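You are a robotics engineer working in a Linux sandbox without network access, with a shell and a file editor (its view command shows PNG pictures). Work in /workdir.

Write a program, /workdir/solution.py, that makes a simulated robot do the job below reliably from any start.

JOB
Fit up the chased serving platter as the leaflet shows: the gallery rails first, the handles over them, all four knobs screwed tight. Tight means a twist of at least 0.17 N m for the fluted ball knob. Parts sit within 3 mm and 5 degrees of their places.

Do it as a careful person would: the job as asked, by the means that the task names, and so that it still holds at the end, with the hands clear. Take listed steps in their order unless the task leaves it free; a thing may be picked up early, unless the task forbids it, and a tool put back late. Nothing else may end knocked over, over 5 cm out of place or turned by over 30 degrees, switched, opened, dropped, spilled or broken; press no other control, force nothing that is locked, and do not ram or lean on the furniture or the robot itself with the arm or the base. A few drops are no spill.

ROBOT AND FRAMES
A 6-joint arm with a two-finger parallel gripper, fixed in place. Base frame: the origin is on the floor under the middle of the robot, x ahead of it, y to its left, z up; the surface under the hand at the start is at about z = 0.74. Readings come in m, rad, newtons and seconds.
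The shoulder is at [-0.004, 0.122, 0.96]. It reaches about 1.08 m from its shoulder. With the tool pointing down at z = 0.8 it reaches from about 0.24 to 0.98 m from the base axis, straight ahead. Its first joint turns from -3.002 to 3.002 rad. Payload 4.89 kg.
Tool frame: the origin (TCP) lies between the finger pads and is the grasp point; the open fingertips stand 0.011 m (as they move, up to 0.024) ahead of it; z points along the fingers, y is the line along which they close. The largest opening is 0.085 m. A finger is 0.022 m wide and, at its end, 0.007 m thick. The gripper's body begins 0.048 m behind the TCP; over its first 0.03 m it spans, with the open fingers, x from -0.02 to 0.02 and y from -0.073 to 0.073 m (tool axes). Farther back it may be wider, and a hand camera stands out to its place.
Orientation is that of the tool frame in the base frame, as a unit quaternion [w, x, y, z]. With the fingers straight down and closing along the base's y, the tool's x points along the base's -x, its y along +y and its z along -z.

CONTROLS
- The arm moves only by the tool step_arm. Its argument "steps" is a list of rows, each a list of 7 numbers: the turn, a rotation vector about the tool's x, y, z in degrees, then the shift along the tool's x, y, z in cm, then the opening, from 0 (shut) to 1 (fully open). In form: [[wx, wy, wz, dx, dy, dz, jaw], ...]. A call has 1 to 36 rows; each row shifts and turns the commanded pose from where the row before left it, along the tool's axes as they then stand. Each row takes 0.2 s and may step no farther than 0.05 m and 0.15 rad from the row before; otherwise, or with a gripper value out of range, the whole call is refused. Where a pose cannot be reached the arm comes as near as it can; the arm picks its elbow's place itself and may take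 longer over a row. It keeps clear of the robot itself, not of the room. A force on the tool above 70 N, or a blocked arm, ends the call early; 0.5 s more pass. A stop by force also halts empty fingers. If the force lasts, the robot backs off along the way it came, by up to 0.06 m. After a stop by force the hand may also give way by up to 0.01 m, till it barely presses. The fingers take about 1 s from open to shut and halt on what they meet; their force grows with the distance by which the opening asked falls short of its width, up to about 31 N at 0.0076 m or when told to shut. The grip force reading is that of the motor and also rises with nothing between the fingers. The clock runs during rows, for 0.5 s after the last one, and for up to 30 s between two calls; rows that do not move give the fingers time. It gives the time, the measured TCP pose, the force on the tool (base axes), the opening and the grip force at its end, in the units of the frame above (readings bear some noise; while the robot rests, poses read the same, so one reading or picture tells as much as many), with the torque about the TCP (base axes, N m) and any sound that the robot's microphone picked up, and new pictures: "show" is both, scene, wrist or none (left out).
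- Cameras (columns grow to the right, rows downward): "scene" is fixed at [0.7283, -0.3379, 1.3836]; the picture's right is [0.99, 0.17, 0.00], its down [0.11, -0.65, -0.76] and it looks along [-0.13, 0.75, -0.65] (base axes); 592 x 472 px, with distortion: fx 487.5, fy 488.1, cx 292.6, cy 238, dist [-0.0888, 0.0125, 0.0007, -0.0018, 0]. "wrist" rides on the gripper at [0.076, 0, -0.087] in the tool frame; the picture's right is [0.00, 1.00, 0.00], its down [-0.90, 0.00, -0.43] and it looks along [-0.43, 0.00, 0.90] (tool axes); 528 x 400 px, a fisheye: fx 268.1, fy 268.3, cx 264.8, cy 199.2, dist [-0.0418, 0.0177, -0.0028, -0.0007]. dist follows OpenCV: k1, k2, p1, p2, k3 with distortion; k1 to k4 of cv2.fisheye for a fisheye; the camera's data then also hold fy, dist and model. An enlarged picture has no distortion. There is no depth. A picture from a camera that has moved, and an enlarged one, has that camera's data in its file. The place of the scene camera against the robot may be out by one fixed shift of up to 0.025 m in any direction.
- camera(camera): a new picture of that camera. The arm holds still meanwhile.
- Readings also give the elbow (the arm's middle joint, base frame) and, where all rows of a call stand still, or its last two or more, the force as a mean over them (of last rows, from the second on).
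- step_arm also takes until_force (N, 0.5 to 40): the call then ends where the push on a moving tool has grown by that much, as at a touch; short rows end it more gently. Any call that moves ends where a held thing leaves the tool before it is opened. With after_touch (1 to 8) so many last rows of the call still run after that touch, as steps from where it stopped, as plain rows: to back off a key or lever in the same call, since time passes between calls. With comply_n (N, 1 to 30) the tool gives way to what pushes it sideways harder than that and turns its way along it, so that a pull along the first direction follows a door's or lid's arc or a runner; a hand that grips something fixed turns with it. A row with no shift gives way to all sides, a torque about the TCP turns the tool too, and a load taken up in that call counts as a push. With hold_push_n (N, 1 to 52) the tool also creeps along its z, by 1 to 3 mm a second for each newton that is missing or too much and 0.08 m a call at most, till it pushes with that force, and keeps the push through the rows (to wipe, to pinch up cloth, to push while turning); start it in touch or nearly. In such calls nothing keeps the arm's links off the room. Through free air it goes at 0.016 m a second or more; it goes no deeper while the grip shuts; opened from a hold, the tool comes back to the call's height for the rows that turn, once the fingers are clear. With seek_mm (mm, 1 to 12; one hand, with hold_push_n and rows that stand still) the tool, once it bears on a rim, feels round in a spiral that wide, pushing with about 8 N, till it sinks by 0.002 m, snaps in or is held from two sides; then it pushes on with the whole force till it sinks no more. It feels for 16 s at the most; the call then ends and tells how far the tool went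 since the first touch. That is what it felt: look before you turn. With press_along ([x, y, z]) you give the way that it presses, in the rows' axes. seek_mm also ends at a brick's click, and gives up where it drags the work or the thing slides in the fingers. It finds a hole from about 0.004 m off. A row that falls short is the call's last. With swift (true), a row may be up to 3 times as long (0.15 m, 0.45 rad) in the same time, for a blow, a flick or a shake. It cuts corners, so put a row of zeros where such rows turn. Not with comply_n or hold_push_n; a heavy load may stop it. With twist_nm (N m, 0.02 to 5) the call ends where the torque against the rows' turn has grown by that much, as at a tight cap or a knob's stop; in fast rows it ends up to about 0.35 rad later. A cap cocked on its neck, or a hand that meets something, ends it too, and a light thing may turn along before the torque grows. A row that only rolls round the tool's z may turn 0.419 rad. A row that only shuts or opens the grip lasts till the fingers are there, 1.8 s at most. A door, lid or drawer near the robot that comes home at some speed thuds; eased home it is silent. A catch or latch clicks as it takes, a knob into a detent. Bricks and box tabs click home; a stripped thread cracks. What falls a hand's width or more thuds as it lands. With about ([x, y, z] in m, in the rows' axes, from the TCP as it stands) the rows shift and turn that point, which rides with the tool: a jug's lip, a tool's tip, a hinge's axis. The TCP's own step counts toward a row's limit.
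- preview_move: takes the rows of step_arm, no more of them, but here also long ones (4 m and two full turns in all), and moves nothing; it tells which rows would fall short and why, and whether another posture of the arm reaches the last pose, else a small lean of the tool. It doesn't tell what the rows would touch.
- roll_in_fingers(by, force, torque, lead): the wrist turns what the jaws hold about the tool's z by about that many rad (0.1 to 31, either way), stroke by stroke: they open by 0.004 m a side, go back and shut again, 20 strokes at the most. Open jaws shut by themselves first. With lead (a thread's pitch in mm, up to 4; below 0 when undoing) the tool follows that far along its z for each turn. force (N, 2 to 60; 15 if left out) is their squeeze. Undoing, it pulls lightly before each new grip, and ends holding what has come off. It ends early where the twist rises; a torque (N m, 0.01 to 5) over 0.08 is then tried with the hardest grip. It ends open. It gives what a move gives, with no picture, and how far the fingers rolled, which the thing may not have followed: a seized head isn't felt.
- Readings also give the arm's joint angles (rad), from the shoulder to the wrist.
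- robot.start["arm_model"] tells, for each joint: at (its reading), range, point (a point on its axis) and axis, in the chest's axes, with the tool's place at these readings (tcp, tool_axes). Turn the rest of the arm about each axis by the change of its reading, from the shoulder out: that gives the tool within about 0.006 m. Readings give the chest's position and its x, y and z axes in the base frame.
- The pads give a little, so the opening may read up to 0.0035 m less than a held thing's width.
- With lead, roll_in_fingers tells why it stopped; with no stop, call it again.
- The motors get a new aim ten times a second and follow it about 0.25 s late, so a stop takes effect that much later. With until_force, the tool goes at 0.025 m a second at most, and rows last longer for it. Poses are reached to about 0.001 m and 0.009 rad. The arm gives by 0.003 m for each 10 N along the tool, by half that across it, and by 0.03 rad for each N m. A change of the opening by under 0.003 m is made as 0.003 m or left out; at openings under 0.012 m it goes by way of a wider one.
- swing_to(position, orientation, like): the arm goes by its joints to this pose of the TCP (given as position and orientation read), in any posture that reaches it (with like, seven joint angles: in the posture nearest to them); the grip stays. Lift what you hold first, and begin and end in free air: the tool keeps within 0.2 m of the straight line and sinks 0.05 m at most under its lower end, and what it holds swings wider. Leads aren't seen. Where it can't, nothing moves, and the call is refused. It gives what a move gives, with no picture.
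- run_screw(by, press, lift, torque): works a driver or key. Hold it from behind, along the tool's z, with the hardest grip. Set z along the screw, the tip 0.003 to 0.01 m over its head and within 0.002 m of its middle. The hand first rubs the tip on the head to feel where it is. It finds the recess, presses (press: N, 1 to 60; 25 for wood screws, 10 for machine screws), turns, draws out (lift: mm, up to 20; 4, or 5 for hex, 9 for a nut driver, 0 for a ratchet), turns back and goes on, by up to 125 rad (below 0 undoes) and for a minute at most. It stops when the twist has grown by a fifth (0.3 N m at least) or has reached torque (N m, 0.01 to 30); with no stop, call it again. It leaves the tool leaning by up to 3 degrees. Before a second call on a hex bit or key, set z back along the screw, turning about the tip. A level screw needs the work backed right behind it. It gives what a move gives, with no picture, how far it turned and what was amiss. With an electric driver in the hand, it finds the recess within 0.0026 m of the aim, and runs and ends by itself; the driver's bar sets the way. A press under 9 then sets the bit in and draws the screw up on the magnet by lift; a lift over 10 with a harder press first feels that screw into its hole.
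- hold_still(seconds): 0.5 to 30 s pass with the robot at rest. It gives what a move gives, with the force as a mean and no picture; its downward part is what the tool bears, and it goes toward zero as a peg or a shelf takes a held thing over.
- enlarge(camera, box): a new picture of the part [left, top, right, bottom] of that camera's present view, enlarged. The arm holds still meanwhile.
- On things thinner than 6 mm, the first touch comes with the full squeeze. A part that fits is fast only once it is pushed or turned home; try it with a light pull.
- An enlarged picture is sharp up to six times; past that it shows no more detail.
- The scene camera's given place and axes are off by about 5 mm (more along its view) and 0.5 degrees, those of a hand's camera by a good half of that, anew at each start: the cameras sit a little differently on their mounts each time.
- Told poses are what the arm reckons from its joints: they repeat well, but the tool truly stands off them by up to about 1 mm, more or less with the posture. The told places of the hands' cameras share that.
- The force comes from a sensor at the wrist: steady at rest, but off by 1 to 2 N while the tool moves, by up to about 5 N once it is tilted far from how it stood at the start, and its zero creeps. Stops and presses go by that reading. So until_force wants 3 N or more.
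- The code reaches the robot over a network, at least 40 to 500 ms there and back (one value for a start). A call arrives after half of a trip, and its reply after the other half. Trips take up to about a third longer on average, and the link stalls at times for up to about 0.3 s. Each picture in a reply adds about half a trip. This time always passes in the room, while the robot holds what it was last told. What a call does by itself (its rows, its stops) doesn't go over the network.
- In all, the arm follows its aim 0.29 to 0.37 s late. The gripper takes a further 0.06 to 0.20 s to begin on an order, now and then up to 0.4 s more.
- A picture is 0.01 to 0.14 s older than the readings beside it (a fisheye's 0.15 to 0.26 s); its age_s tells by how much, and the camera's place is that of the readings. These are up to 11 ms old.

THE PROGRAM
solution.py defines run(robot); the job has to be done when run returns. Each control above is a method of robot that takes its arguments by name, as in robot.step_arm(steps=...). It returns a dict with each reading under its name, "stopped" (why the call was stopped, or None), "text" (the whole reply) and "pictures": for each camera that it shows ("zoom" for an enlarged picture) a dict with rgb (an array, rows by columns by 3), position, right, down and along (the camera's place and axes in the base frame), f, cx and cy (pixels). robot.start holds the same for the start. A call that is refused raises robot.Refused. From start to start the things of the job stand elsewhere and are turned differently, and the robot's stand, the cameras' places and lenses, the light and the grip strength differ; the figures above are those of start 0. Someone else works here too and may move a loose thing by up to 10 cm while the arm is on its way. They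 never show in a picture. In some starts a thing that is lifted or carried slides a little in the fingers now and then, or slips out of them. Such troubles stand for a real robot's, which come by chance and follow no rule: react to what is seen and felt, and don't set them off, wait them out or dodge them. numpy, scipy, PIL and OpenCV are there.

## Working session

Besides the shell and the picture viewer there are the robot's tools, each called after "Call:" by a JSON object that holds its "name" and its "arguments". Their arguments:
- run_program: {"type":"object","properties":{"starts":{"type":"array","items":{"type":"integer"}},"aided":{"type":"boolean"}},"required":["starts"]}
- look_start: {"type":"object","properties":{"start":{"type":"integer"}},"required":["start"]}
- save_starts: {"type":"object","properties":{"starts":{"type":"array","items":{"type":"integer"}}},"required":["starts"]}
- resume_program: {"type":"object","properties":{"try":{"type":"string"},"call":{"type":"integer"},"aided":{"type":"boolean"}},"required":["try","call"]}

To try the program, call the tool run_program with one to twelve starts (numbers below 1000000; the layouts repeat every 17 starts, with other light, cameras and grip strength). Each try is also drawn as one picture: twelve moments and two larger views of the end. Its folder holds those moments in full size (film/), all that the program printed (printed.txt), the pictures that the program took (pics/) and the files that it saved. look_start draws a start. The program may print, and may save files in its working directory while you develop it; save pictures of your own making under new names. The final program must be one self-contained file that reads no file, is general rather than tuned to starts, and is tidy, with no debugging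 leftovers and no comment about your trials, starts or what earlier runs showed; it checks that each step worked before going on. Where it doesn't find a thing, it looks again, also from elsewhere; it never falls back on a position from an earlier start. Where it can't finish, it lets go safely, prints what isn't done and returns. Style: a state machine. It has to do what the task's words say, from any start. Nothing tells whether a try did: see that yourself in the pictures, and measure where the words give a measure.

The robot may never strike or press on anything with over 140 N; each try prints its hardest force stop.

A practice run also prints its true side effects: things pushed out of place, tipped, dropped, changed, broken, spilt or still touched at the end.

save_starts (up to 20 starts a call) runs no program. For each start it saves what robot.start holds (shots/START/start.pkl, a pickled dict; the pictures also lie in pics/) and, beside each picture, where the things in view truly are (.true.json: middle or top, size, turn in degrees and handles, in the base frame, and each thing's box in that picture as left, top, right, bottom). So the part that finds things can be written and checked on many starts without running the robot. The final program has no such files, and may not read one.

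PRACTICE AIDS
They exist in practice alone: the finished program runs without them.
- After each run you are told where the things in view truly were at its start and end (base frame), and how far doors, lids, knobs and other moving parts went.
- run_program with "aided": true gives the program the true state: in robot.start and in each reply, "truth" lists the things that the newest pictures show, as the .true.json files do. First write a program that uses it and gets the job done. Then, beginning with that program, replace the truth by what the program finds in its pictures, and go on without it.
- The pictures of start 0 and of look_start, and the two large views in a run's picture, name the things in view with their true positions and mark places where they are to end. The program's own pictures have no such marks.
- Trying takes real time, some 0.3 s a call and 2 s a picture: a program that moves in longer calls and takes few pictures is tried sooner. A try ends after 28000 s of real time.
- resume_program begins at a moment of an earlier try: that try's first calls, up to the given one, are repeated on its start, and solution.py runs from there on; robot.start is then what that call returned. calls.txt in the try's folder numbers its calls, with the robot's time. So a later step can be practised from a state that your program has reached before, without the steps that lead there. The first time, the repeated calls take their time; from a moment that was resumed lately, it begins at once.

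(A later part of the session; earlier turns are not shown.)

```bash
cd /workdir && cat src/70_job.py
```

```text
# ---------------------------------------------------------------- the job

TIGHT = 0.27                    # N m with which the knobs are pulled up
PITCH = 0.00125                 # how far a knob travels in one turn
LEAD_IN = 0.003                 # how far a knob drops over its stud before the thread takes
PATIENCE = 14                   # how often a state may be entered for one seat


class State(Enum):
    BEGIN = auto()
    SURVEY = auto()
    INSPECT = auto()
    CHOOSE = auto()
    LOCATE = auto()
    GRASP = auto()
    PUT_DOWN = auto()
    ALIGN = auto()
    SLIP_ON = auto()
    START_THREAD = auto()
    SCREW = auto()
    UNSCREW = auto()
    RECOVER = auto()
    FINISH = auto()


class Job:
    """The state machine. Each state is the method of its name, and gives the next state."""

    def __init__(self, robot):
        self.robot, self.arm = robot, Arm(robot)
        self.bench = self.inspector = self.platter = None
        self.seats = ([Seat(RAIL, (0, 1)), Seat(RAIL, (2, 3)), Seat(HANDLE, (1, 2)), Seat(HANDLE, (3, 0))]
                      + [Seat(KNOB, (k,)) for k in range(4)])
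        self.loose = []         # (score, part) of what the last survey showed and has not been taken up yet
        self.seat = None        # the seat in work
        self.part = None        # the part for it
        self.held = None        # that part's pose in the tool's axes, while it is in the fingers
        self.taken = None       # how it showed there just after the fingers had shut
        self.tight = False      # whether the knob on the seat in work has taken the full twist
        self.stale = True       # whether things may have moved since the last survey
        self.trouble = None
        self.visits = Counter()

    def run(self):
        state = State.BEGIN
        while state is not State.FINISH and self.visits[state] < PATIENCE:
            self.visits[state] += 1
            trace("==", state.name, self.arm.reading["clock"], len(self.robot.log))  #dbg
            if self.arm.reading["clock"] > LIMIT: break  #dbg
            try:
                state = getattr(self, state.name.lower())()
            except (Trouble, self.robot.Refused) as trouble:
                trace("TROUBLE", trouble, self.arm.pose.p)  #dbg
                self.trouble, state = trouble, State.RECOVER
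        self.finish()

    # ------------------------------------------------------------ helpers

    @property
    def hang(self):
        """How far the fingers, or what they hold, reach below the TCP."""
        return max(FINGERTIP, np.linalg.norm(self.held.p[1:])) if self.held else FINGERTIP

    def holding(self):
        return self.held is not None and self.arm.reading["width"] > 0.5 * self.part.kind.width

    def tops(self):
        """For each stud, the kind of the uppermost part that is fitted on it."""
        tops = dict.fromkeys(range(4))
        tops.update({k: seat.kind for seat in self.seats if seat.filled for k in seat.studs})
        return tops

    def fitted(self):
        return [seat.part(self.platter) for seat in self.seats if seat.filled]

    def obstacles(self):
        """Points on all that is known to stand about, but for the part in work."""
        x, y = np.meshgrid(*(np.linspace(-size / 2, size / 2, 20) for size in PLATE_SIZE))
        points = [self.platter.at(np.column_stack([x.ravel(), y.ravel(), 0 * x.ravel() - STUD_HEIGHT]))]
        points += [self.platter.at(stroke(tip, tip - STUD_HEIGHT * UP, 5)) for tip in STUDS]
        points += [part.points() for part in self.fitted() + [part for score, part in self.loose if score > 0.5]]
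        return np.vstack(points)

    def overhang(self, seat):
        """How far the platter's feet under a seat stand out over the board's edge."""
        feet = self.bench.board.local(self.platter.at(STUDS[list(seat.studs)]))[:, :2]
        return (np.abs(feet) - BOARD_SIZE / 2).max()

    def tool_at_seat(self):
        """The pose of the tool with the held part on its seat, the way round that is easiest for the arm."""
        seat = self.seat.part(self.platter).pose
        yaws = np.arange(24) * np.pi / 12 if self.seat.kind is KNOB else (0, np.pi)
        tools = [seat.nudged([0, 0, 0, 0, 0, yaw]) * self.held.inverse() for yaw in yaws]
        return min(tools, key=lambda tool: abs(self.arm.roll_of(tool)))

    def depth(self):
        """How far the held part's foot is below the studs' tips."""
        return -self.platter.local(self.arm.pose.at(self.held.p))[2]

    def back_off(self):
        """Draw the held part up off the studs, to try again."""
        if self.arm.feel(self.arm.aim.shifted((self.depth() + 0.01) * self.platter.R[:, 2]), 8):
            self.let_go()
            raise Trouble(f"the {self.seat.kind.name} does not come off the studs")
        return State.ALIGN if self.visits[State.ALIGN] % 2 else State.PUT_DOWN

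    def let_go(self, by=0.012):
        """Open the fingers a little and draw them off along their length."""
        self.held = None
        self.arm.grip(min(MAX_OPENING, self.arm.reading["width"] + by))
        self.arm.move(self.arm.aim.nudged([0, 0, -0.03, 0, 0, 0]), step=0.01)

    def clear_view(self):
        """Lift the empty hand and open it wide, so that the camera sees between the fingers."""
        self.arm.move(self.bench.above(self.arm.aim))
        self.arm.grip(MAX_OPENING)

    def reach_round_knob(self, offset):
        """Bring the open fingers down round the knob that sits on the seat in work, offset from its place."""
        self.part = self.seat.part(self.platter.shifted(self.platter.R @ offset))
        self.held = Pose(np.array([0, 0, KNOB.hold[1]]), tool_axes(0))
        tool = self.tool_at_seat().shifted(offset[2] * self.platter.R[:, 2])
        self.held, self.arm.opening = None, KNOB.width + 0.011
        self.bench.travel(tool)
        if self.arm.feel(tool, 5):
            raise Trouble("the fingers do not get round the knob")

    # ------------------------------------------------------------ states

    def begin(self):
        """Find the board, and come in over it at the height at which the hand starts."""
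        reading = self.robot.start if self.visits[State.BEGIN] == 1 else self.robot.camera(camera="scene")
        board = find_board(reading["pictures"]["scene"])
        if board is None:
            return State.BEGIN
        self.bench = Bench(self.arm, board)
        self.inspector = Inspector(self.robot, self.arm, self.bench)
        self.arm.move(Pose(board.at([-0.1, 0, self.arm.pose.p[2] - board.p[2]]), self.arm.pose.R))
        return State.SURVEY

    def survey(self):
        """Find the platter and the loose parts, roughly."""
        self.clear_view()
        platter, self.loose = self.inspector.survey()
        trace([(p.kind.name[0], round(s, 2), p.pose.p[:2].round(3).tolist()) for s, p in self.loose])  #dbg
        if platter is None:
            return State.SURVEY
        flipped = self.platter and platter.R[:, 0] @ self.platter.R[:, 0] < 0
        self.platter = platter.nudged([0, 0, 0, 0, 0, np.pi if flipped else 0])
        self.stale = False
        return State.INSPECT

    def inspect(self):
        """Measure the platter, and see whether the seat in work holds its part as it should."""
        seat, tops = self.seat, self.tops()
        if seat and seat.kind is KNOB:
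            del tops[seat.studs[0]]
        elif seat:
            tops.update(dict.fromkeys(seat.studs, seat.kind))
        self.clear_view()
        platter = self.inspector.platter(self.platter, tops, (-0.7, 0.0, 0.7)[self.visits[State.INSPECT] % 3])
        if platter is None:
            return State.SURVEY
        self.platter = platter
        self.bench.make_room(platter.at(np.vstack(rectangle(PLATE_SIZE, 1))))
        offsets = seat and self.inspector.on_seat(seat, platter)
        if offsets is None or np.abs(offsets[:, :2]).max() > 0.0025:
            return State.SURVEY if self.stale else State.CHOOSE
        home = np.abs(offsets[:, 2]).max() < 0.0025
        if seat.kind is KNOB and not (home and self.tight):
            self.reach_round_knob(offsets[0] * UP)
            return State.UNSCREW if self.tight else State.SCREW
        if not home:
            return State.SURVEY if self.stale else State.CHOOSE
        seat.filled, self.seat, self.tight, self.stale = True, None, False, False
        self.visits.clear()
        return State.CHOOSE

    def choose(self):
        """Take the next empty seat in the leaflet's order, and the likeliest part for it.

        Of like seats, the one that is best borne by the board comes first, so that the platter does not tip.
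        """
        empty = [seat for seat in self.seats if not seat.filled]
        if not empty:
            return State.FINISH
        self.seat = self.seat or min((seat for seat in empty if seat.kind is empty[0].kind), key=self.overhang)
        self.loose = [(score, part) for score, part in self.loose
                      if not any(other.kind is part.kind and np.linalg.norm((other.pose.p - part.pose.p)[:2]) < 0.025
                                 for other in self.fitted())]
        fitting = [k for k, (_, part) in enumerate(self.loose) if part.kind is self.seat.kind]
        if not fitting:
            return State.SURVEY
        self.part = self.loose.pop(max(fitting, key=lambda k: self.loose[k][0]))[1]
        return State.LOCATE

    def locate(self):
        """Measure the part from close by."""
        self.clear_view()
        self.part = self.inspector.part(self.part)
        if self.part is None:
            return State.CHOOSE
        self.bench.make_room(self.part.points())
        return State.GRASP

    def grasp(self):
        """Take the part and lift it."""
        arm, part = self.arm, self.part
        grip = plan_grip(self.bench, part, self.obstacles())
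        arm.opening = grip.opening
        self.bench.travel(grip.tool)
        moved = self.inspector.glimpse(part, 0.008)
        if moved is None or np.linalg.norm(moved) > 0.0025:
            return State.LOCATE
        arm.move(grip.tool.nudged([0, 0, -0.045, 0, 0, 0]))
        if arm.feel(grip.tool, 6):
            trace("touched on the way down", 1e3 * grip.tool.local(arm.pose.p), arm.reading["ft_force"])  #dbg
            if grip.tool.local(arm.pose.p)[2] < -0.009:
                return State.LOCATE
            arm.move(arm.aim.nudged([0, 0, -0.0015, 0, 0, 0]))
        held = arm.pose.inverse() * part.pose
        width = arm.grip(0.0)
        trace("grip", width, arm.reading["finger_force"], arm.reading["ft_force"], held.p * 1e3, grip.square, round(np.degrees(angle_between(grip.tool.R[:, 2], -UP))))  #dbg
        self.held = held.shifted([0, -held.p[1] if grip.square else 0, 0])
        if not self.holding():
            raise Trouble(f"the fingers missed the {part.kind.name}")
        self.taken = self.inspector.glimpse(Part(part.kind, arm.pose * self.held), 0.006) if grip.square else None
        if arm.feel(arm.aim.shifted(0.02 * UP), 10):
            self.let_go()
            raise Trouble(f"the {part.kind.name} does not come up")
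        return State.PUT_DOWN if self.taken is None else State.ALIGN

    def put_down(self):
        """Set the held part down on the felt, turned toward upright, to take it up anew."""
        arm, kind = self.arm, self.part.kind
        tool = plan_rest(self.bench, kind, self.held, self.obstacles())
        trace("rest", 1e3 * self.bench.board.local(tool.p), tool.R[:, 2], arm.roll_of(tool))  #dbg
        self.bench.travel(tool, self.hang, kind is not KNOB)
        touched = arm.feel(tool.shifted(-0.004 * UP), 4)
        trace("down", touched, 1e3 * (arm.pose.p - tool.p), arm.reading["ft_force"])  #dbg
        pose = arm.pose * self.held
        self.let_go(0.008)
        self.part = Part(kind, Pose(pose.p, frame(pose.R[:, 0] + 0.01, UP)))
        return State.SURVEY if self.stale else State.LOCATE

    def align(self):
        """Carry the part over its seat, measure both again, and bring it down to just over the studs."""
        arm, kind = self.arm, self.seat.kind
        tool = self.tool_at_seat()
        near = max(self.seat.studs, key=lambda k: tool.local(self.platter.at(STUDS[k]))[0])
        studs, aside = [near], np.zeros(3)
        if kind is not KNOB:
            aside = np.array([-0.05 if kind is HANDLE else 0, 0.035 * np.sign(tool.local(self.platter.p)[1]), 0])
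            studs = self.seat.studs if kind is HANDLE else [near, 3 - near]
        self.bench.travel(tool.shifted(tool.R @ aside), self.hang, kind is not KNOB)
        platter = self.inspector.platter_from_here(self.platter, {k: self.tops()[k] for k in studs})
        shows = self.inspector.glimpse(Part(kind, arm.pose * self.held), 0.008)
        if platter is None or shows is None or np.linalg.norm(shows - self.taken) > 0.001:
            self.stale = platter is None
            return State.PUT_DOWN
        correction = shows * [1, 0, 0]
        self.platter, self.held, self.taken = platter, self.held.shifted(correction), shows - correction
        entry = self.tool_at_seat().shifted((0.005 - kind.seat) * platter.R[:, 2])
        arm.move(self.bench.above(entry, self.hang))
        if arm.feel(entry, 6):
            raise Trouble("something is in the way over the studs")
        arm.settle(entry)
        trace("entry", 1e3 * (arm.pose.p - entry.p), np.degrees(rotvec_of(entry.R.T @ arm.pose.R)), arm.reading["ft_force"])  #dbg
        return State.START_THREAD if kind is KNOB else State.SLIP_ON

    def slip_on(self):
        """Lower a rail or a handle over its two studs."""
        arm, full = self.arm, -self.seat.kind.seat
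        for _ in range(3):
            touched = arm.feel(arm.aim.shifted((self.depth() - full) * self.platter.R[:, 2]), 7, step=0.002)
            trace("slip", touched, 1e3 * (full - self.depth()), arm.reading["ft_force"], arm.reading["moment"])  #dbg
            if not self.holding():
                raise Trouble(f"the {self.seat.kind.name} slipped")
            if self.depth() > full - 0.003:
                break
        if self.depth() < 0.6 * full:
            return self.back_off()
        self.let_go()
        self.stale = True
        return State.INSPECT

    def start_thread(self):
        """Set the knob on its stud, give it a first turn without letting go, and try it with a light pull."""
        arm, axis = self.arm, self.platter.R[:, 2]
        free = arm.reading["ft_force"] @ axis
        touched = arm.feel(arm.aim.shifted(-0.011 * axis), 3.5, step=0.001)
        trace("knob on", touched, 1e3 * self.depth(), arm.reading["ft_force"])  #dbg
        if not self.holding():
            raise Trouble("the knob slipped")
        if self.depth() < LEAD_IN / 2:
            return self.back_off()
        arm.drive([arm.aim.nudged([0, 0, PITCH / 3, 0, 0, 2 * np.pi / 3])], 1.0, twist_nm=0.15)
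        trace("first turn", 1e3 * self.depth(), arm.reading["stopped"], arm.reading["ft_force"], arm.reading["moment"])  #dbg
        turned = arm.aim
        arm.drive([turned.shifted(0.002 * axis)] * 3, 1.0)
        pull = free - arm.reading["ft_force"] @ axis
        trace("pull", pull, 1e3 * self.depth(), arm.reading["ft_force"], arm.reading.get("mean force"))  #dbg
        if pull < -100:
            return self.back_off()
        arm.move(turned)
        self.part = Part(KNOB, arm.pose * self.held)
        return State.SCREW

    def screw(self):
        """Turn the knob till it is tight."""
        arm, axis = self.arm, self.platter.R[:, 2]
        self.held, self.stale = None, True
        start, rolled, why = arm.aim, 0.0, ""
        way = self.platter.local(self.part.pose.p)[2] - KNOB.seat
        while not why and rolled < 10 * 2 * np.pi:
            arm.settle(start.shifted(-axis * min(rolled / (2 * np.pi) * PITCH, way + 0.001)))
            more, why = arm.roll(by=7.0, force=15, torque=TIGHT, lead=1000 * PITCH)
            rolled += more
            trace("roll", round(rolled, 1), arm.reading["strokes"], 1e3 * start.local(arm.pose.p), round(np.degrees(angle_between(arm.pose.R[:, 2], -axis)), 1), round(arm.roll_of(arm.pose), 2), why)  #dbg
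        self.tight = "rose to the torque" in why
        self.let_go(0.003)
        return State.INSPECT

    def unscrew(self):
        """Take off a knob that has gone tight too high up."""
        arm, self.tight = self.arm, False
        for _ in range(4):
            more, why = arm.roll(by=-14.0, force=15, torque=2 * TIGHT, lead=-1000 * PITCH)
            trace("undo", more, why, arm.reading["width"], arm.reading["finger_force"])  #dbg
            if arm.reading["width"] < KNOB.width + 0.002:
                arm.grip(0.0)
                self.held = Pose(np.array([0, 0, KNOB.hold[1]]), tool_axes(0))
                self.back_off()
                return State.PUT_DOWN
        raise Trouble("a knob is stuck on its stud")

    def recover(self):
        """After a stop, a slip or a miss: get clear, and start again from what is there."""
        self.stale = True
        self.arm.drive([self.arm.aim], 1.0)
        if self.holding():
            return State.PUT_DOWN
        self.let_go()
        return State.SURVEY

    def finish(self):
        """Put down what is still held, take the hand away and tell what is not done."""
        for step in (self.free_hand, self.withdraw):
            try:
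                step()
            except (Trouble, self.robot.Refused) as trouble:
                self.trouble = trouble
        undone = Counter(seat.kind.name for seat in self.seats if not seat.filled)
        if undone:
            print("Not fitted:", ", ".join(f"{count} x {name}" for name, count in undone.items()))
            print("Last trouble:", self.trouble or "something was not found, or did not go on")
        else:
            print("The platter is fitted up.")

    def free_hand(self):
        if self.holding():
            self.put_down()

    def withdraw(self):
        if self.bench:
            self.bench.travel(Pose(self.bench.board.at([-0.1, 0, 0.25]), tool_axes(self.bench.yaw)), self.hang)


def run(robot):
    Job(robot).run()
```

```bash
cd /workdir && cat src/30_fine.py src/35_knob.py
```

```text
# ---------------------------------------------------------------- pictures

CAMERA = Pose(np.array([0.0764, 0.0, -0.087]),
              np.array([[0, 1, 0], [-0.90283, 0, -0.43], [-0.43, 0, 0.90283]]).T)

# ways to mix a picture's (logarithmic) colours before its edges are taken
PLAIN = np.eye(3, dtype=np.float32)
VIVID = 3 * PLAIN - 2 / 3
GOLD = np.array([[0, 0, 0], [2, 2, 2], [-2, -2, -2]], np.float32)


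@dataclass
class View:
    """An enlarged picture of the hand camera, with the tool's pose and the camera's place on the tool."""
    rgb: np.ndarray
    f: float
    centre: np.ndarray
    tool: Pose
    mount: Pose

    @staticmethod
    def of(picture, mount):
        told = Pose(np.array(picture["position"], float), frame(np.array(picture["right"]), picture["along"]))
        return View(picture["rgb"], picture["f"], np.array([picture["cx"], picture["cy"]]),
                    told * CAMERA.inverse(), mount)

    @property
    def camera(self):
        return self.tool * self.mount

    def project(self, points, mount=None):
        local = (self.tool * (mount or self.mount)).local(points)
        return local[..., :2] / np.maximum(local[..., 2:], 1e-6) * self.f + self.centre

    def onto(self, point, origin, normal):
        """Where the ray through a point meets a plane."""
        eye = self.camera.p
        return eye + (point - eye) * ((origin - eye) @ normal) / ((point - eye) @ normal)

    def holds(self, points, margin=0):
        pixels = self.project(points)
        size = np.array(self.rgb.shape[1::-1])
        return np.all((pixels >= margin) & (pixels <= size - 1 - margin), axis=-1)

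    def sample(self, points, blur=0.0):
        """Colours at a 2-D array of points."""
        rgb = cv2.GaussianBlur(self.rgb, (0, 0), blur) if blur > 0.7 else self.rgb
        return cv2.remap(rgb.astype(np.float32), self.project(points).astype(np.float32), None, cv2.INTER_LINEAR,
                         borderMode=cv2.BORDER_REPLICATE)


class Patch:
    """A view laid flat on a plane, with the directions of its edges."""

    def __init__(self, view, plane, half, step, mix=PLAIN, crisp=0.0, floor=1e-6):
        self.view, self.plane, self.step = view, plane, step
        self.n = int(round(half / step))
        ticks = np.arange(-self.n, self.n + 1) * step
        x, y = np.meshgrid(ticks, ticks)
        self.points = plane.at(np.dstack([x, y, 0 * x]))
        self.seen = view.holds(self.points, 2)
        pixel = np.linalg.norm(plane.p - view.camera.p) / view.f
        self.rgb = view.sample(self.points, 0.4 * step / pixel)
        smooth = np.log(cv2.GaussianBlur(self.rgb, (0, 0), max(0.8, pixel / step)) + 12) @ mix
        gx = cv2.Sobel(smooth, -1, 1, 0) * self.seen[..., None]
        gy = cv2.Sobel(smooth, -1, 0, 1) * self.seen[..., None]
        slope = (gx + 1j * gy).astype(np.complex64)
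        power = (np.abs(slope) ** 2).mean(-1)
        grain = np.median(power[self.seen]) if self.seen.any() else 0.0
        faint = floor + 2 * grain + crisp * cv2.GaussianBlur(power, (0, 0), 4.0)
        self.lines = (slope ** 2).mean(-1) / (power + faint)        # edge directions, either way round
        self.rises = slope.mean(-1) / np.sqrt(power + faint)        # which way it gets brighter

    def flatten(self, points):
        """Where points show in the patch, as complex numbers in pixels from its middle."""
        eye, local = self.plane.local(self.view.camera.p), self.plane.local(points)
        flat = eye + (local - eye) * (eye[2] / (eye[2] - local[..., 2:]))
        return (flat[..., 0] + 1j * flat[..., 1]) / self.step

    def match(self, outline, reach, bright=0):
        """How well a closed or open line of points fits the edges, for each shift up to reach.

        bright is +1 if the left of the line has to be the brighter side, -1 the darker, 0 either.
        """
        flat = self.flatten(outline)
        normals = 1j * np.gradient(flat)
        normals /= np.abs(normals) + 1e-9
        r = int(reach / self.step)
        image = self.rises if bright else self.lines
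        weights = bright * np.conj(normals) if bright else np.conj(normals) ** 2
        pad = max(0, r + int(np.abs(flat).max()) + 2 - self.n)
        image = np.pad(image, pad) if pad else image
        total = np.zeros((2 * r + 1, 2 * r + 1), np.complex64)
        for spot, weight in zip(flat, weights.astype(np.complex64)):
            col, row = (int(round(c)) + self.n + pad - r for c in (spot.real, spot.imag))
            total += weight * image[row:row + 2 * r + 1, col:col + 2 * r + 1]
        return total.real / len(flat)

    def support(self, outline):
        """How well each point of a line fits the edges just where it is."""
        flat = self.flatten(outline)
        normals = 1j * np.gradient(flat)
        edges = map_coordinates(self.lines, [flat.imag + self.n, flat.real + self.n], order=1)
        return (edges * np.conj(normals / (np.abs(normals) + 1e-9)) ** 2).real

    def peaks(self, scores, count=1, apart=0.005, least=-1.0):
        """The best places of a map from match, as (score, point)."""
        top = maximum_filter(scores, size=2 * int(apart / self.step) + 1)
        rows, cols = np.nonzero((scores >= top) & (scores > least))
        r = len(scores) // 2
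        return [(float(scores[rows[k], cols[k]]), self.plane.at(np.array([cols[k] - r, rows[k] - r, 0]) * self.step))
                for k in np.argsort(-scores[rows, cols])[:count]]


class Mosaic(Patch):
    """Several views laid flat on one plane."""

    def __init__(self, views, plane, half, step, mix):
        patches = [Patch(view, plane, half, step, mix, floor=0.6) for view in views]
        self.view, self.plane, self.step, self.n = views[0], plane, step, patches[0].n
        layers = np.maximum(1, sum(patch.seen for patch in patches)).astype(np.float32)
        self.lines = sum(patch.lines for patch in patches) / layers
        self.rises = sum(patch.rises for patch in patches) / layers

    def search(self, shape, yaws, reach, bright=0, count=1):
        """The poses in the plane, as (score, pose), at which a shape fits best. A shape is a list of lines."""
        found = []
        for yaw in yaws:
            axes = self.plane.R @ turn(UP * yaw)
            scores = sum(len(line) * self.match(Pose(self.plane.p, axes).at(line), reach, bright) for line in shape)
            found += [(score / sum(map(len, shape)), Pose(point, axes)) for score, point in self.peaks(scores, count, 0.02)]
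        return sorted(found, key=lambda entry: -entry[0])


def circle(plane, radius, count=40, start=0.0, span=2 * np.pi, below=0.0):
    angles = start + (np.arange(count) + 0.5) / count * span
    return plane.at(np.column_stack([radius * np.cos(angles), radius * np.sin(angles), 0 * angles - below]))


def stroke(a, b, count=12):
    return a + (b - a) * np.linspace(0, 1, count)[:, None]


def rectangle(size, spacing, corner=0.0):
    """The four sides of a rectangle about the origin, anticlockwise, less the corners."""
    corners = np.sign(STUDS) * [*size / 2, 0]
    return [stroke(a + corner * unit(b - a), b - corner * unit(b - a), max(3, int(np.linalg.norm(b - a) / spacing)))
            for a, b in zip(corners, np.roll(corners, -1, axis=0))]


def polar(view, plane, radii):
    """Logarithmic colours along spokes from the plane's origin, and the spokes."""
    spokes = circle(Pose(np.zeros(3), np.eye(3)), 1.0, 72)
    return np.log(view.sample(plane.at(spokes[:, None] * np.asarray(radii)[None, :, None])) + 40), spokes


def sharpen_circle(view, plane, radius, slack, bright=0):
    """Fit a circle to the edge that runs within slack of a rough one. Gives its middle and radius."""
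    offsets = np.linspace(-2 * slack, 2 * slack, 65)
    colours, spokes = polar(view, plane, radius + offsets)
    slope = np.gradient(cv2.GaussianBlur(np.exp(colours), (0, 1), 2.0), axis=1)
    slope = np.maximum(-bright * slope.mean(-1), 0) if bright else np.linalg.norm(slope, axis=-1)
    slope *= np.exp(-(offsets / (1.5 * slack)) ** 4)
    found = offsets[slope.argmax(1)]
    trust = np.minimum(1, slope.max(1) / (np.median(slope.max(1)) + 1e-6))
    terms = np.column_stack([spokes[:, :2], np.ones(len(spokes))])
    fit = least_squares(lambda x: trust * (terms @ x - found) / slack, np.zeros(3), loss="cauchy", f_scale=0.15,
                        x_scale=slack).x
    return plane.at([fit[0], fit[1], 0]), radius + fit[2]


@dataclass
class Sighting:
    """A feature as seen in one view. Its point lies on the right ray; how far along is only rough."""
    view: View
    point: np.ndarray
    score: float
    sunk: float = 0.0           # how plainly an eye shows a countersink

    def miss(self, point, mount=None):
        """How far the sighting's ray passes from a point, across the picture."""
        pixels = self.view.project(point, mount) - self.view.project(self.point)
        return pixels * np.linalg.norm(point - self.view.camera.p) / self.view.f


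def find_stud(view, guess, axis, reach, under=None):
    """The middle of a stud's flat tip, or None. The eye of a part that lies under the tip helps to find it."""
    plane = Pose(guess, frame(view.camera.p - guess + 1e-4 * view.camera.R[:, 0], axis))
    patch = Patch(view, plane, reach + (0.022 if under else 0.008), 0.00016)
    scores = 0.55 * patch.match(circle(plane, TIP_RADIUS), reach, bright=1)
    scores += 0.25 * patch.match(circle(plane, STUD_RADIUS, 24, np.pi / 2, np.pi, 0.0012), reach)
    for side in (-STUD_RADIUS, STUD_RADIUS):
        scores += 0.1 * patch.match(stroke(plane.at([0, side, -0.0015]), plane.at([0, side, -0.008]), 6), reach)
    if under:
        rims = patch.match(circle(plane, under.rim, 48, below=-under.seat - under.top), reach)
        scores += 0.6 * (maximum_filter(rims, 11) - rims.max())
    score, point = patch.peaks(scores)[0]
    if score < 0.45 or not view.holds(point, 8):
        return None
    return Sighting(view, sharpen_circle(view, Pose(point, plane.R), TIP_RADIUS, 0.0004, bright=1)[0], score)


def find_eye(view, guess, axis, rim, reach):
    """The middle of an eye's top face, or None."""
    plane = Pose(guess, frame(view.camera.R[:, 0], axis))
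    patch = Patch(view, plane, reach + rim + 0.002, 0.00025, crisp=0.2)
    found = []
    for scale in (0.88, 0.94, 1.0, 1.06, 1.12):
        outer = patch.match(circle(plane, rim * scale, 56), reach)
        holes = [patch.match(circle(plane, radius * scale), reach) for radius in (HOLE_RADIUS, SINK_RADIUS)]
        found.append((*patch.peaks((outer + np.maximum(*holes)) / 2)[0], scale))
    score, point, scale = max(found, key=lambda entry: entry[0])
    if score < 0.6 or not view.holds(point, 8):
        return None
    point, radius = sharpen_circle(view, Pose(point, plane.R), HOLE_RADIUS * scale, 0.0005)
    rings, _ = polar(view, Pose(point, plane.R), radius + np.array([0.0006, 0.0018]) * scale)
    sunk = float(np.abs(rings[:, 0] - rings[:, 1]).mean())
    return Sighting(view, view.camera.p + (point - view.camera.p) * HOLE_RADIUS / radius, score, sunk)


def find_rim(view, guess, axis, rim, reach):
    """The middle of the top face of an eye that sits on a stud, or None."""
    plane = Pose(guess, frame(view.camera.p - guess + 1e-4 * view.camera.R[:, 0], axis))
    patch = Patch(view, plane, reach + rim + 0.002, 0.00025, VIVID, crisp=0.3)
    scores = 0.65 * patch.match(circle(plane, rim, 56), reach)
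    scores += 0.35 * patch.match(circle(plane, HOLE_RADIUS, 20, -np.pi / 2, np.pi), reach)
    score, point = patch.peaks(scores)[0]
    return Sighting(view, point, score) if score > 0.4 else None


def fit_pose(start, model, sightings, spread, mount=None):
    """The pose that puts the model's points on their sightings, given as (index, Sighting or None).

    spread tells how far each of the six ways of start may be off. With mount, the camera's place on the
    tool is fitted too. Sightings that disagree are left out. Gives the pose, the mount and those kept.
    """
    spread = np.append(spread, [0.003] * 3 + [0.006] * 3 if mount else [])

    def unpack(x):
        return start.nudged((x * spread)[:6]), mount and mount.nudged((x * spread)[6:])

    def misses(x):
        pose, fitted = unpack(x)
        return np.array([sighting.miss(pose.at(model[k]), fitted) for k, sighting in sightings])

    sightings = [entry for entry in sightings if entry[1]]
    while sightings:
        x = least_squares(lambda x: np.append(misses(x) / 0.0003, x), np.zeros(len(spread)), loss="soft_l1").x
        sizes = np.linalg.norm(misses(x), axis=1)
        if sizes.max() < 0.0012:
            return *unpack(x), sightings
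        del sightings[sizes.argmax()]
    return start, mount, []


def knob_outline(middle, axis, eye, count=72):
    """The outline of a knob as seen from eye."""
    sides = frame(np.cross(middle - eye, [0.6, 0.8, 0.01]), middle - eye)
    ways = circle(Pose(np.zeros(3), sides), 1.0, 96)
    along = ways @ axis
    across = ways - along[:, None] * axis
    radii, heights = KNOB_PROFILE[:, 0], KNOB_PROFILE[:, 1] - KNOB.top
    ring = np.argmax(np.outer(along, heights) + np.outer(np.linalg.norm(across, axis=1), radii), axis=1)
    corners = heights[ring, None] * axis + radii[ring, None] * unit(across + 1e-9)
    corners = np.vstack([corners, corners[:1]])
    run = np.append(0, np.cumsum(np.linalg.norm(np.diff(corners @ sides[:, :2], axis=0), axis=1)))
    stops = np.arange(count) * run[-1] / count
    return middle + np.column_stack([np.interp(stops, run, c) for c in corners.T])


def meet(origins, rays, guess):
    """The point nearest to all rays; along a lone ray, the one nearest to guess."""
    across = [np.eye(3) - np.outer(ray, ray) for ray in rays]
    return np.linalg.solve(sum(across) + 1e-5 * np.eye(3), sum(a @ o for a, o in zip(across, origins)) + 1e-5 * guess)


def knob_patch(view, middle, reach, step):
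    plane = Pose(middle, frame(view.camera.R[:, 0], view.camera.p - middle))
    return Patch(view, plane, reach + 0.017, step, VIVID, crisp=0.7)


def find_knob(views, guess, reach):
    """A knob's middle, its axis (foot to top) and the match, from two or more views of it."""
    axes = [UP] + [heading(yaw) * np.sin(tilt) + UP * np.cos(tilt)
                   for tilt, count in ((0.3, 6), (0.65, 10), (1.05, 14), (1.5, 24), (1.9, 14))
                   for yaw in np.arange(count) * 2 * np.pi / count]
    middle, origins = guess, [view.camera.p for view in views]
    for reach, step in ((reach, 0.0005), (0.002, 0.00025)):
        patches = [knob_patch(view, middle, reach, step) for view in views]
        trials = [[patch.peaks(patch.match(knob_outline(middle, axis, patch.view.camera.p), reach))[0]
                   for patch in patches] for axis in axes]
        ranks = np.argsort([-sum(score for score, _ in trial) for trial in trials])
        places = [meet(origins, [unit(point - o) for (_, point), o in zip(trials[k], origins)], middle) for k in ranks[:3]]
        middle = places[0]
    patches = [knob_patch(view, middle, 0.002, 0.00016) for view in views]

    def refine(start):
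        def pose(x):
            return start.nudged([*x[:3] * 0.0004, *x[3:] * 0.08, 0])

        def misfit(x):
            knob = pose(x)
            return -np.mean([patch.support(knob_outline(knob.p, knob.R[:, 2], patch.view.camera.p)) for patch in patches])

        best = minimize(misfit, np.zeros(5), method="Nelder-Mead",
                        options={"initial_simplex": np.vstack([np.zeros(5), np.eye(5)]), "xatol": 0.05, "maxfev": 250})
        return pose(best.x).p, pose(best.x).R[:, 2], -best.fun

    return max((refine(Pose(place, frame(np.array([0.6, 0.8, 0.01]), axes[k]))) for k, place in zip(ranks, places)),
               key=lambda found: found[2])



def spot_knob(view, guess, axis, reach):
    """The middle of a knob whose axis is known, from one view, or None."""
    patch = knob_patch(view, guess, reach, 0.0002)
    score, point = patch.peaks(patch.match(knob_outline(guess, axis, view.camera.p), reach))[0]
    return Sighting(view, point, score) if score > 0.25 else None
```

```bash
cd /workdir && cat src/36_coarse.py src/40_robot.py
```

```text
def find_board(picture):
    """The felt board's pose from the scene camera, or None."""
    x, y = np.meshgrid(np.arange(-0.2, 1.2, 0.005), np.arange(-1.2, 1.2, 0.005))
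    points = np.dstack([x, y, 0 * x + TABLE_Z + BOARD_THICK])
    local = Pose(picture["position"], frame(picture["right"], picture["along"])).local(points)
    flat = local[..., :2] / np.maximum(local[..., 2:], 1e-3)
    square = np.minimum((flat ** 2).sum(-1, keepdims=True), 1.2)
    flat *= 1 + picture["dist"][0] * square + picture["dist"][1] * square ** 2
    pixels = (flat * picture["f"] + [picture["cx"], picture["cy"]]).astype(np.float32)
    rgb = cv2.remap(cv2.GaussianBlur(picture["rgb"], (0, 0), 1), pixels, None, cv2.INTER_LINEAR).astype(float)
    green = (rgb[..., 1] > 1.03 * rgb[..., ::2].max(-1) + 1) & (np.hypot(x, y) < 1.2)
    green = cv2.morphologyEx(green.astype(np.uint8), cv2.MORPH_OPEN, np.ones((3, 3)))
    if not green.any():
        return None
    _, labels = cv2.connectedComponents(cv2.dilate(green, np.ones((45, 45))))
    felt = (green > 0) & (labels == np.bincount(labels[green > 0]).argmax())
    middle, (width, length), angle = cv2.minAreaRect(points[felt][:, :2].astype(np.float32))
    across = np.radians(angle + (0 if width < length else 90))
    yaw = bearing(middle) + wrap(across - bearing(middle), np.pi)
    return Pose(np.array([*middle, TABLE_Z + BOARD_THICK]), frame(heading(yaw), UP))


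def thin_out(found, apart):
    """Of entries (score, point, ...) that lie close together, only the best."""
    kept = []
    for entry in sorted(found, key=lambda entry: -entry[0]):
        if all(np.linalg.norm(entry[1] - other[1]) > apart for other in kept):
            kept.append(entry)
    return kept


def spot_round_things(views, plane):
    """For each kind, the places near the plane, as (score, point), that look like its eyes or like a knob."""
    found = {RAIL: [], HANDLE: [], KNOB: []}
    cells = plane.at([[x, y, 0] for x in np.arange(-4, 7) * 0.08 for y in np.arange(-9, 10) * 0.08])
    for view in views:
        for cell in cells[view.holds(cells, -20)]:
            patch, gold = (Patch(view, Pose(cell, plane.R), 0.062, 0.0006, mix, crisp=0.5) for mix in (VIVID, GOLD))
            holes = np.maximum(*(patch.match(circle(patch.plane, r, 24), 0.044) for r in (HOLE_RADIUS, SINK_RADIUS)))
            for kind in (RAIL, HANDLE):
                rims = patch.match(circle(patch.plane, kind.rim, 32), 0.044)
                found[kind] += patch.peaks(np.minimum(maximum_filter(rims, 2), holes), 4, least=0.42)
            outline = knob_outline(cell, UP, view.camera.p, 48)
            scores = 0.65 * patch.match(outline, 0.044) + 0.35 * gold.match(outline, 0.044, bright=-1)
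            found[KNOB] += patch.peaks(scores, 4, least=0.42)
    return {kind: thin_out(places, 0.016) for kind, places in found.items()}


def pair_eyes(eyes, mosaic, kind):
    """Rough poses, as (score, middle, part), of parts that join two of the eyes by a straight bar."""
    found = []
    for k, (first_score, a) in enumerate(eyes):
        for second_score, b in eyes[:k]:
            if abs(np.linalg.norm(b - a) - kind.span) < 0.013:
                pose = Pose((a + b) / 2 - kind.top * UP, frame(b - a, UP))
                lines = [stroke(*mosaic.plane.p * UP + ([a, b] + side * pose.R[:, 1]) * [1, 1, 0], 24)[2:-2]
                         for side in np.linspace(-0.009, 0.009, 13)]
                bar = np.mean(np.max([mosaic.support(line) for line in lines], axis=0))
                found.append((min(first_score, second_score, bar), pose.p, Part(kind, pose)))
    return [entry for entry in found if entry[0] > 0.42]


def spot_parts(views, plane):
    """Rough poses of all parts that the views seem to show near the plane, as (score, middle, part)."""
    places = spot_round_things(views, plane)
    mosaic = Mosaic(views, plane, 0.6, 0.0015, VIVID)
    bars = pair_eyes(places[RAIL], mosaic, RAIL) + pair_eyes(places[HANDLE], mosaic, HANDLE)
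    eyes = [eye for _, _, part in bars for eye in part.features]
    return bars + [(score, point, Part(KNOB, Pose(point - KNOB.top * UP, np.eye(3)))) for score, point in places[KNOB]
                   if score > 0.62 or all(np.linalg.norm(point - eye) > 0.014 for eye in eyes)]


def spot_platter(views, board):
    """The rough pose of the platter (the middle of its studs' tips), or None."""
    mosaic = Mosaic(views, board.shifted((PLATTER_HEIGHT - STUD_HEIGHT - 0.003) * UP), 0.6, 0.003, GOLD)
    score, pose = mosaic.search(rectangle(PLATE_SIZE, 0.012, 0.015), np.radians(np.arange(0, 180, 2)), 0.4, bright=1)[0]
    return pose.shifted(STUD_HEIGHT * UP) if score > 0.45 else None


def refine_board(views, board):
    mosaic = Mosaic(views, board, 0.5, 0.002, VIVID)
    score, pose = mosaic.search(rectangle(BOARD_SIZE - 0.002, 0.02), np.radians(np.arange(-4, 4.1, 0.4)), 0.05)[0]
    return pose if score > 0.35 else board


# ---------------------------------------------------------------- the robot

MAX_OPENING = 0.085
FINGERTIP = 0.024               # ahead of the TCP, with the fingers shut
HAND_LENGTH = 0.242             # from the wrist's middle to the TCP
WRIST_LINK = 0.0997
SIDE_OFFSET = 0.133             # of the wrist from the arm's plane
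STRETCH = (0.30, 0.812)         # how near and how far the wrist may be from the shoulder
ROLL_LIMIT = 2.85
HEADROOM = 0.095                # nothing on the board stands higher than this
LEAFLET_SLOPE = 0.45            # how far the leaflet leans back for its height, at the least


class Trouble(Exception):
    """A step did not work out."""


def swing_of(z):
    """The shortest turn that takes straight down to z, as a rotation vector."""
    return unit(np.cross(-UP, z) + 1e-12) * angle_between(-UP, z)


class Arm:
    """Moves the tool and keeps the newest reading."""

    def __init__(self, robot):
        self.robot = robot
        self.shoulder = np.add(robot.start["chest position"], robot.start["arm_model"]["point"][0])
        self.opening = min(robot.start["width"], MAX_OPENING)
        self.take(robot.start)

    def take(self, reading, aim=None):
        """Note a reading. The next rows count from aim if the tool is there, else from where it is."""
        self.reading = reading
        self.pose = Pose(np.array(reading["position"]), Rotation.from_quat(np.roll(reading["orientation"], -1)).as_matrix())
        self.aim = aim if aim and not reading["stopped"] and self.pose.near(aim, 0.0012, 0.009) else self.pose

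    def plane_of(self, tool):
        """The bearing of the arm's plane for a pose of the tool."""
        wrist = tool.p - HAND_LENGTH * tool.R[:, 2] - self.shoulder
        return bearing(wrist) - np.arcsin(min(1.0, SIDE_OFFSET / np.hypot(*wrist[:2])))

    def wrist_of(self, tool):
        """The wrist's three joints for a pose of the tool, from the hand to the forearm."""
        side = heading(self.plane_of(tool) + np.pi / 2)
        links = [HAND_LENGTH * tool.R[:, 2], WRIST_LINK * unit(np.cross(tool.R[:, 2], side)), SIDE_OFFSET * side]
        return tool.p - np.cumsum(links, axis=0)

    def roll_of(self, tool):
        """How far the hand is rolled from the middle of its range."""
        upright = turn(-swing_of(tool.R[:, 2])) @ tool.R
        return wrap(bearing(-upright[:, 0]) - self.plane_of(tool))

    def reaches(self, tool):
        stretch = np.linalg.norm(self.wrist_of(tool)[-1] - self.shoulder)
        return STRETCH[0] < stretch < STRETCH[1] and abs(self.roll_of(tool)) < ROLL_LIMIT

    def path(self, start, goal, step):
        """Poses along a straight line, with the hand rolling the way that its range allows."""
        ends = np.array([[*pose.p, *swing_of(pose.R[:, 2]), self.plane_of(pose) + self.roll_of(pose)]
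                         for pose in (start, goal)])
        way = ends[1] - ends[0]
        count = max(np.linalg.norm(way[:3]) / step, (np.linalg.norm(way[3:6]) + abs(way[6])) / 0.13, 1)
        return [Pose(x[:3], turn(x[3:6]) @ tool_axes(x[6])) for x in np.linspace(*ends, int(np.ceil(count)) + 1)[1:]]

    def drive(self, goals, step, **options):
        """Run through the goals. False if a force or a limit of the arm ended the move."""
        poses = [self.aim]
        for goal in goals:
            poses += self.path(poses[-1], goal, step)
        rows = [[*np.degrees(rotvec_of(a.R.T @ b.R)), *100 * a.local(b.p), self.opening / MAX_OPENING]
                for a, b in zip(poses, poses[1:])]
        for first in range(0, len(rows), 36):
            steps = np.array(rows[first:first + 36]).tolist()
            aim = poses[first + len(steps)]
            self.take(self.robot.step_arm(steps=steps, **options), aim)
            if self.reading["stopped"] or not self.pose.near(aim, 0.006, 0.05):
                return False
        return True

    def move(self, *goals, step=0.035):
        """Go through free air, and come to rest."""
        if not self.drive([*goals, goals[-1]], step):
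            raise Trouble(self.reading["stopped"] or "the arm fell short of its goal")

    def settle(self, goal):
        """Go to a pose as exactly as the arm can."""
        for _ in range(3):
            self.move(goal, step=0.015)
            if self.aim is not self.pose:
                return

    def feel(self, goal, force, step=0.004):
        """Go slowly toward the goal. True if the tool touched something on the way."""
        return not self.drive([goal], step, until_force=force)

    def roll(self, **options):
        """Turn what is between the fingers, stroke by stroke. Gives how far, and why it stopped early."""
        self.take(self.robot.roll_in_fingers(**options))
        self.opening = self.reading["width"]
        return abs(float(self.reading["fingers rolled"])), self.reading["stopped"] or ""

    def grip(self, opening):
        """Open or shut the fingers. Gives the width at which they end."""
        self.opening = opening
        self.drive([self.aim], 1.0)
        return self.reading["width"]


class Camera:
    """Takes enlarged pictures with the hand camera."""

    def __init__(self, robot, arm):
        self.robot, self.arm, self.mount = robot, arm, CAMERA
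        self.lens = robot.start["pictures"]["wrist"]

    def look(self, point, half):
        """A view of all that lies within about half of the point."""
        lens, local = self.lens, (self.arm.pose * self.mount).local(point)
        off = angle_between(local, UP)
        pixel = unit(local[:2]) * lens["f"] * off * np.polyval([*lens["dist"][::-1], 1], off ** 2) + [lens["cx"], lens["cy"]]
        size = np.array(lens["rgb"].shape[1::-1])
        half = np.clip(lens["f"] * np.arctan(half / np.linalg.norm(local)), 44, size.min() / 2)
        pixel = np.clip(pixel, half, size - half)
        reply = self.robot.enlarge(camera="wrist", box=[int(c) for c in (*pixel - half, *pixel + half)])
        return View.of(reply["pictures"]["zoom"], self.mount)


def hand_boxes(opening):
    """The fingers, their links, the hand and its camera as boxes in the tool's axes: lower and upper corners."""
    half = opening / 2
    boxes = [([-0.011, half, 0.0], [0.011, half + 0.008, FINGERTIP]),
             ([-0.011, half, -0.02], [0.011, half + 0.02, 0.002]),
             ([-0.02, half, -0.045], [0.02, half + 0.04, -0.02]),
             ([-0.03, 0.0, -0.09], [0.03, 0.07, -0.045]),
             ([-0.05, 0.0, -0.3], [0.05, 0.05, -0.09]),
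             ([0.04, 0.0, -0.12], [0.105, 0.02, -0.07])]
    return np.array(boxes).transpose(1, 0, 2)


def hand_corners(opening):
    lower, upper = hand_boxes(opening)
    return np.vstack([np.column_stack([x[:, 0], side * upper[:, 1], z[:, 2]])
                      for x in (lower, upper) for side in (-1, 1) for z in (lower, upper)])


def clearance(tool, opening, obstacles):
    """How far the hand keeps from the obstacles' points."""
    local = tool.local(obstacles)[:, None]
    local[..., 1] = np.abs(local[..., 1])
    lower, upper = hand_boxes(opening)
    return float(np.linalg.norm(np.maximum(0, np.maximum(lower - local, local - upper)), axis=-1).min())


class Bench:
    """The felt board, and the room about it in which the arm works. Its x points away from the robot."""

    def __init__(self, arm, board):
        self.arm, self.board = arm, board
        self.back = BOARD_SIZE[0] / 2 + 0.04        # the leaflet's foot lies no nearer than this

    @property
    def yaw(self):
        return bearing(self.board.R[:, 0])

    def make_room(self, points):
        """Things stand at these points, so the leaflet begins behind them."""
        self.back = max(self.back, self.board.local(points)[:, 0].max() + 0.015)

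    def allows(self, tool, opening=None):
        """Whether the arm reaches the pose with its hand and wrist clear of the table, the leaflet and the walls."""
        wrist = self.board.local(self.arm.wrist_of(tool))
        hand = self.board.local(tool.at(hand_corners(opening or self.arm.opening)))
        return (self.arm.reaches(tool) and np.abs(wrist[:, 1]).max() < BOARD_SIZE[1] / 2 + 0.05
                and wrist[:, 2].min() > 0.08 and np.all(wrist[:, 0] < 0.08 + 0.6 * wrist[:, 2])
                and np.all(hand[:, 0] < self.back + LEAFLET_SLOPE * (hand[:, 2] + BOARD_THICK)))

    def leaned(self, tool, pivot, opening=None):
        """The tool's pose, swung about the pivot by as little as it takes to be allowed. None if nothing does."""
        outward = unit((pivot - self.arm.shoulder) * [1, 1, 0])
        endward = self.board.R[:, 1] * np.sign(self.board.local(pivot)[1])
        for lean in np.arange(0, 0.65, 0.03):
            for way in (outward, unit(outward + endward), endward, self.board.R[:, 0]):
                swung = tool.swung(lean * np.cross(way, UP), pivot)
                if self.allows(swung, opening):
                    return swung
        return None

    def easy_yaw(self, yaw, point):
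        """Of a yaw and its opposite, the one that rolls the hand less at that point."""
        plane = self.arm.plane_of(Pose(point, tool_axes(0)))
        return plane + wrap(yaw - plane, np.pi)

    def above(self, tool, hang=FINGERTIP):
        """The pose over this one at which all that reaches hang below the TCP clears the things on the board."""
        raised = tool.shifted(UP * max(0.0, self.board.p[2] + HEADROOM + hang - tool.p[2]))
        return self.leaned(raised, raised.p) or raised

    def travel(self, goal, hang=FINGERTIP, bulky=False):
        """Go up and across to the pose above the goal. A bulky load is turned over the middle of the board."""
        way = [self.above(self.arm.aim, hang), self.above(goal, hang)]
        if bulky:
            between = self.arm.path(*way, 0.01)
            middle = between[len(between) // 2]
            way.insert(1, middle.shifted(-self.board.R[:, 0] * max(0.0, self.board.local(middle.p)[0])))
        self.arm.move(*way)

    def stand(self, target, yaw, height, back, side=0.0, orbit=0.0):
        """Bring the camera to a place from which it sees the target, behind and beside it as seen along yaw."""
        axes = tool_axes(yaw)
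        eye = target + height * UP - back * heading(yaw) + side * heading(yaw + np.pi / 2)
        tool = self.leaned(Pose(eye - axes @ CAMERA.p, axes).swung(orbit * heading(yaw), target), target)
        if tool:
            self.travel(tool)
        return tool is not None
```

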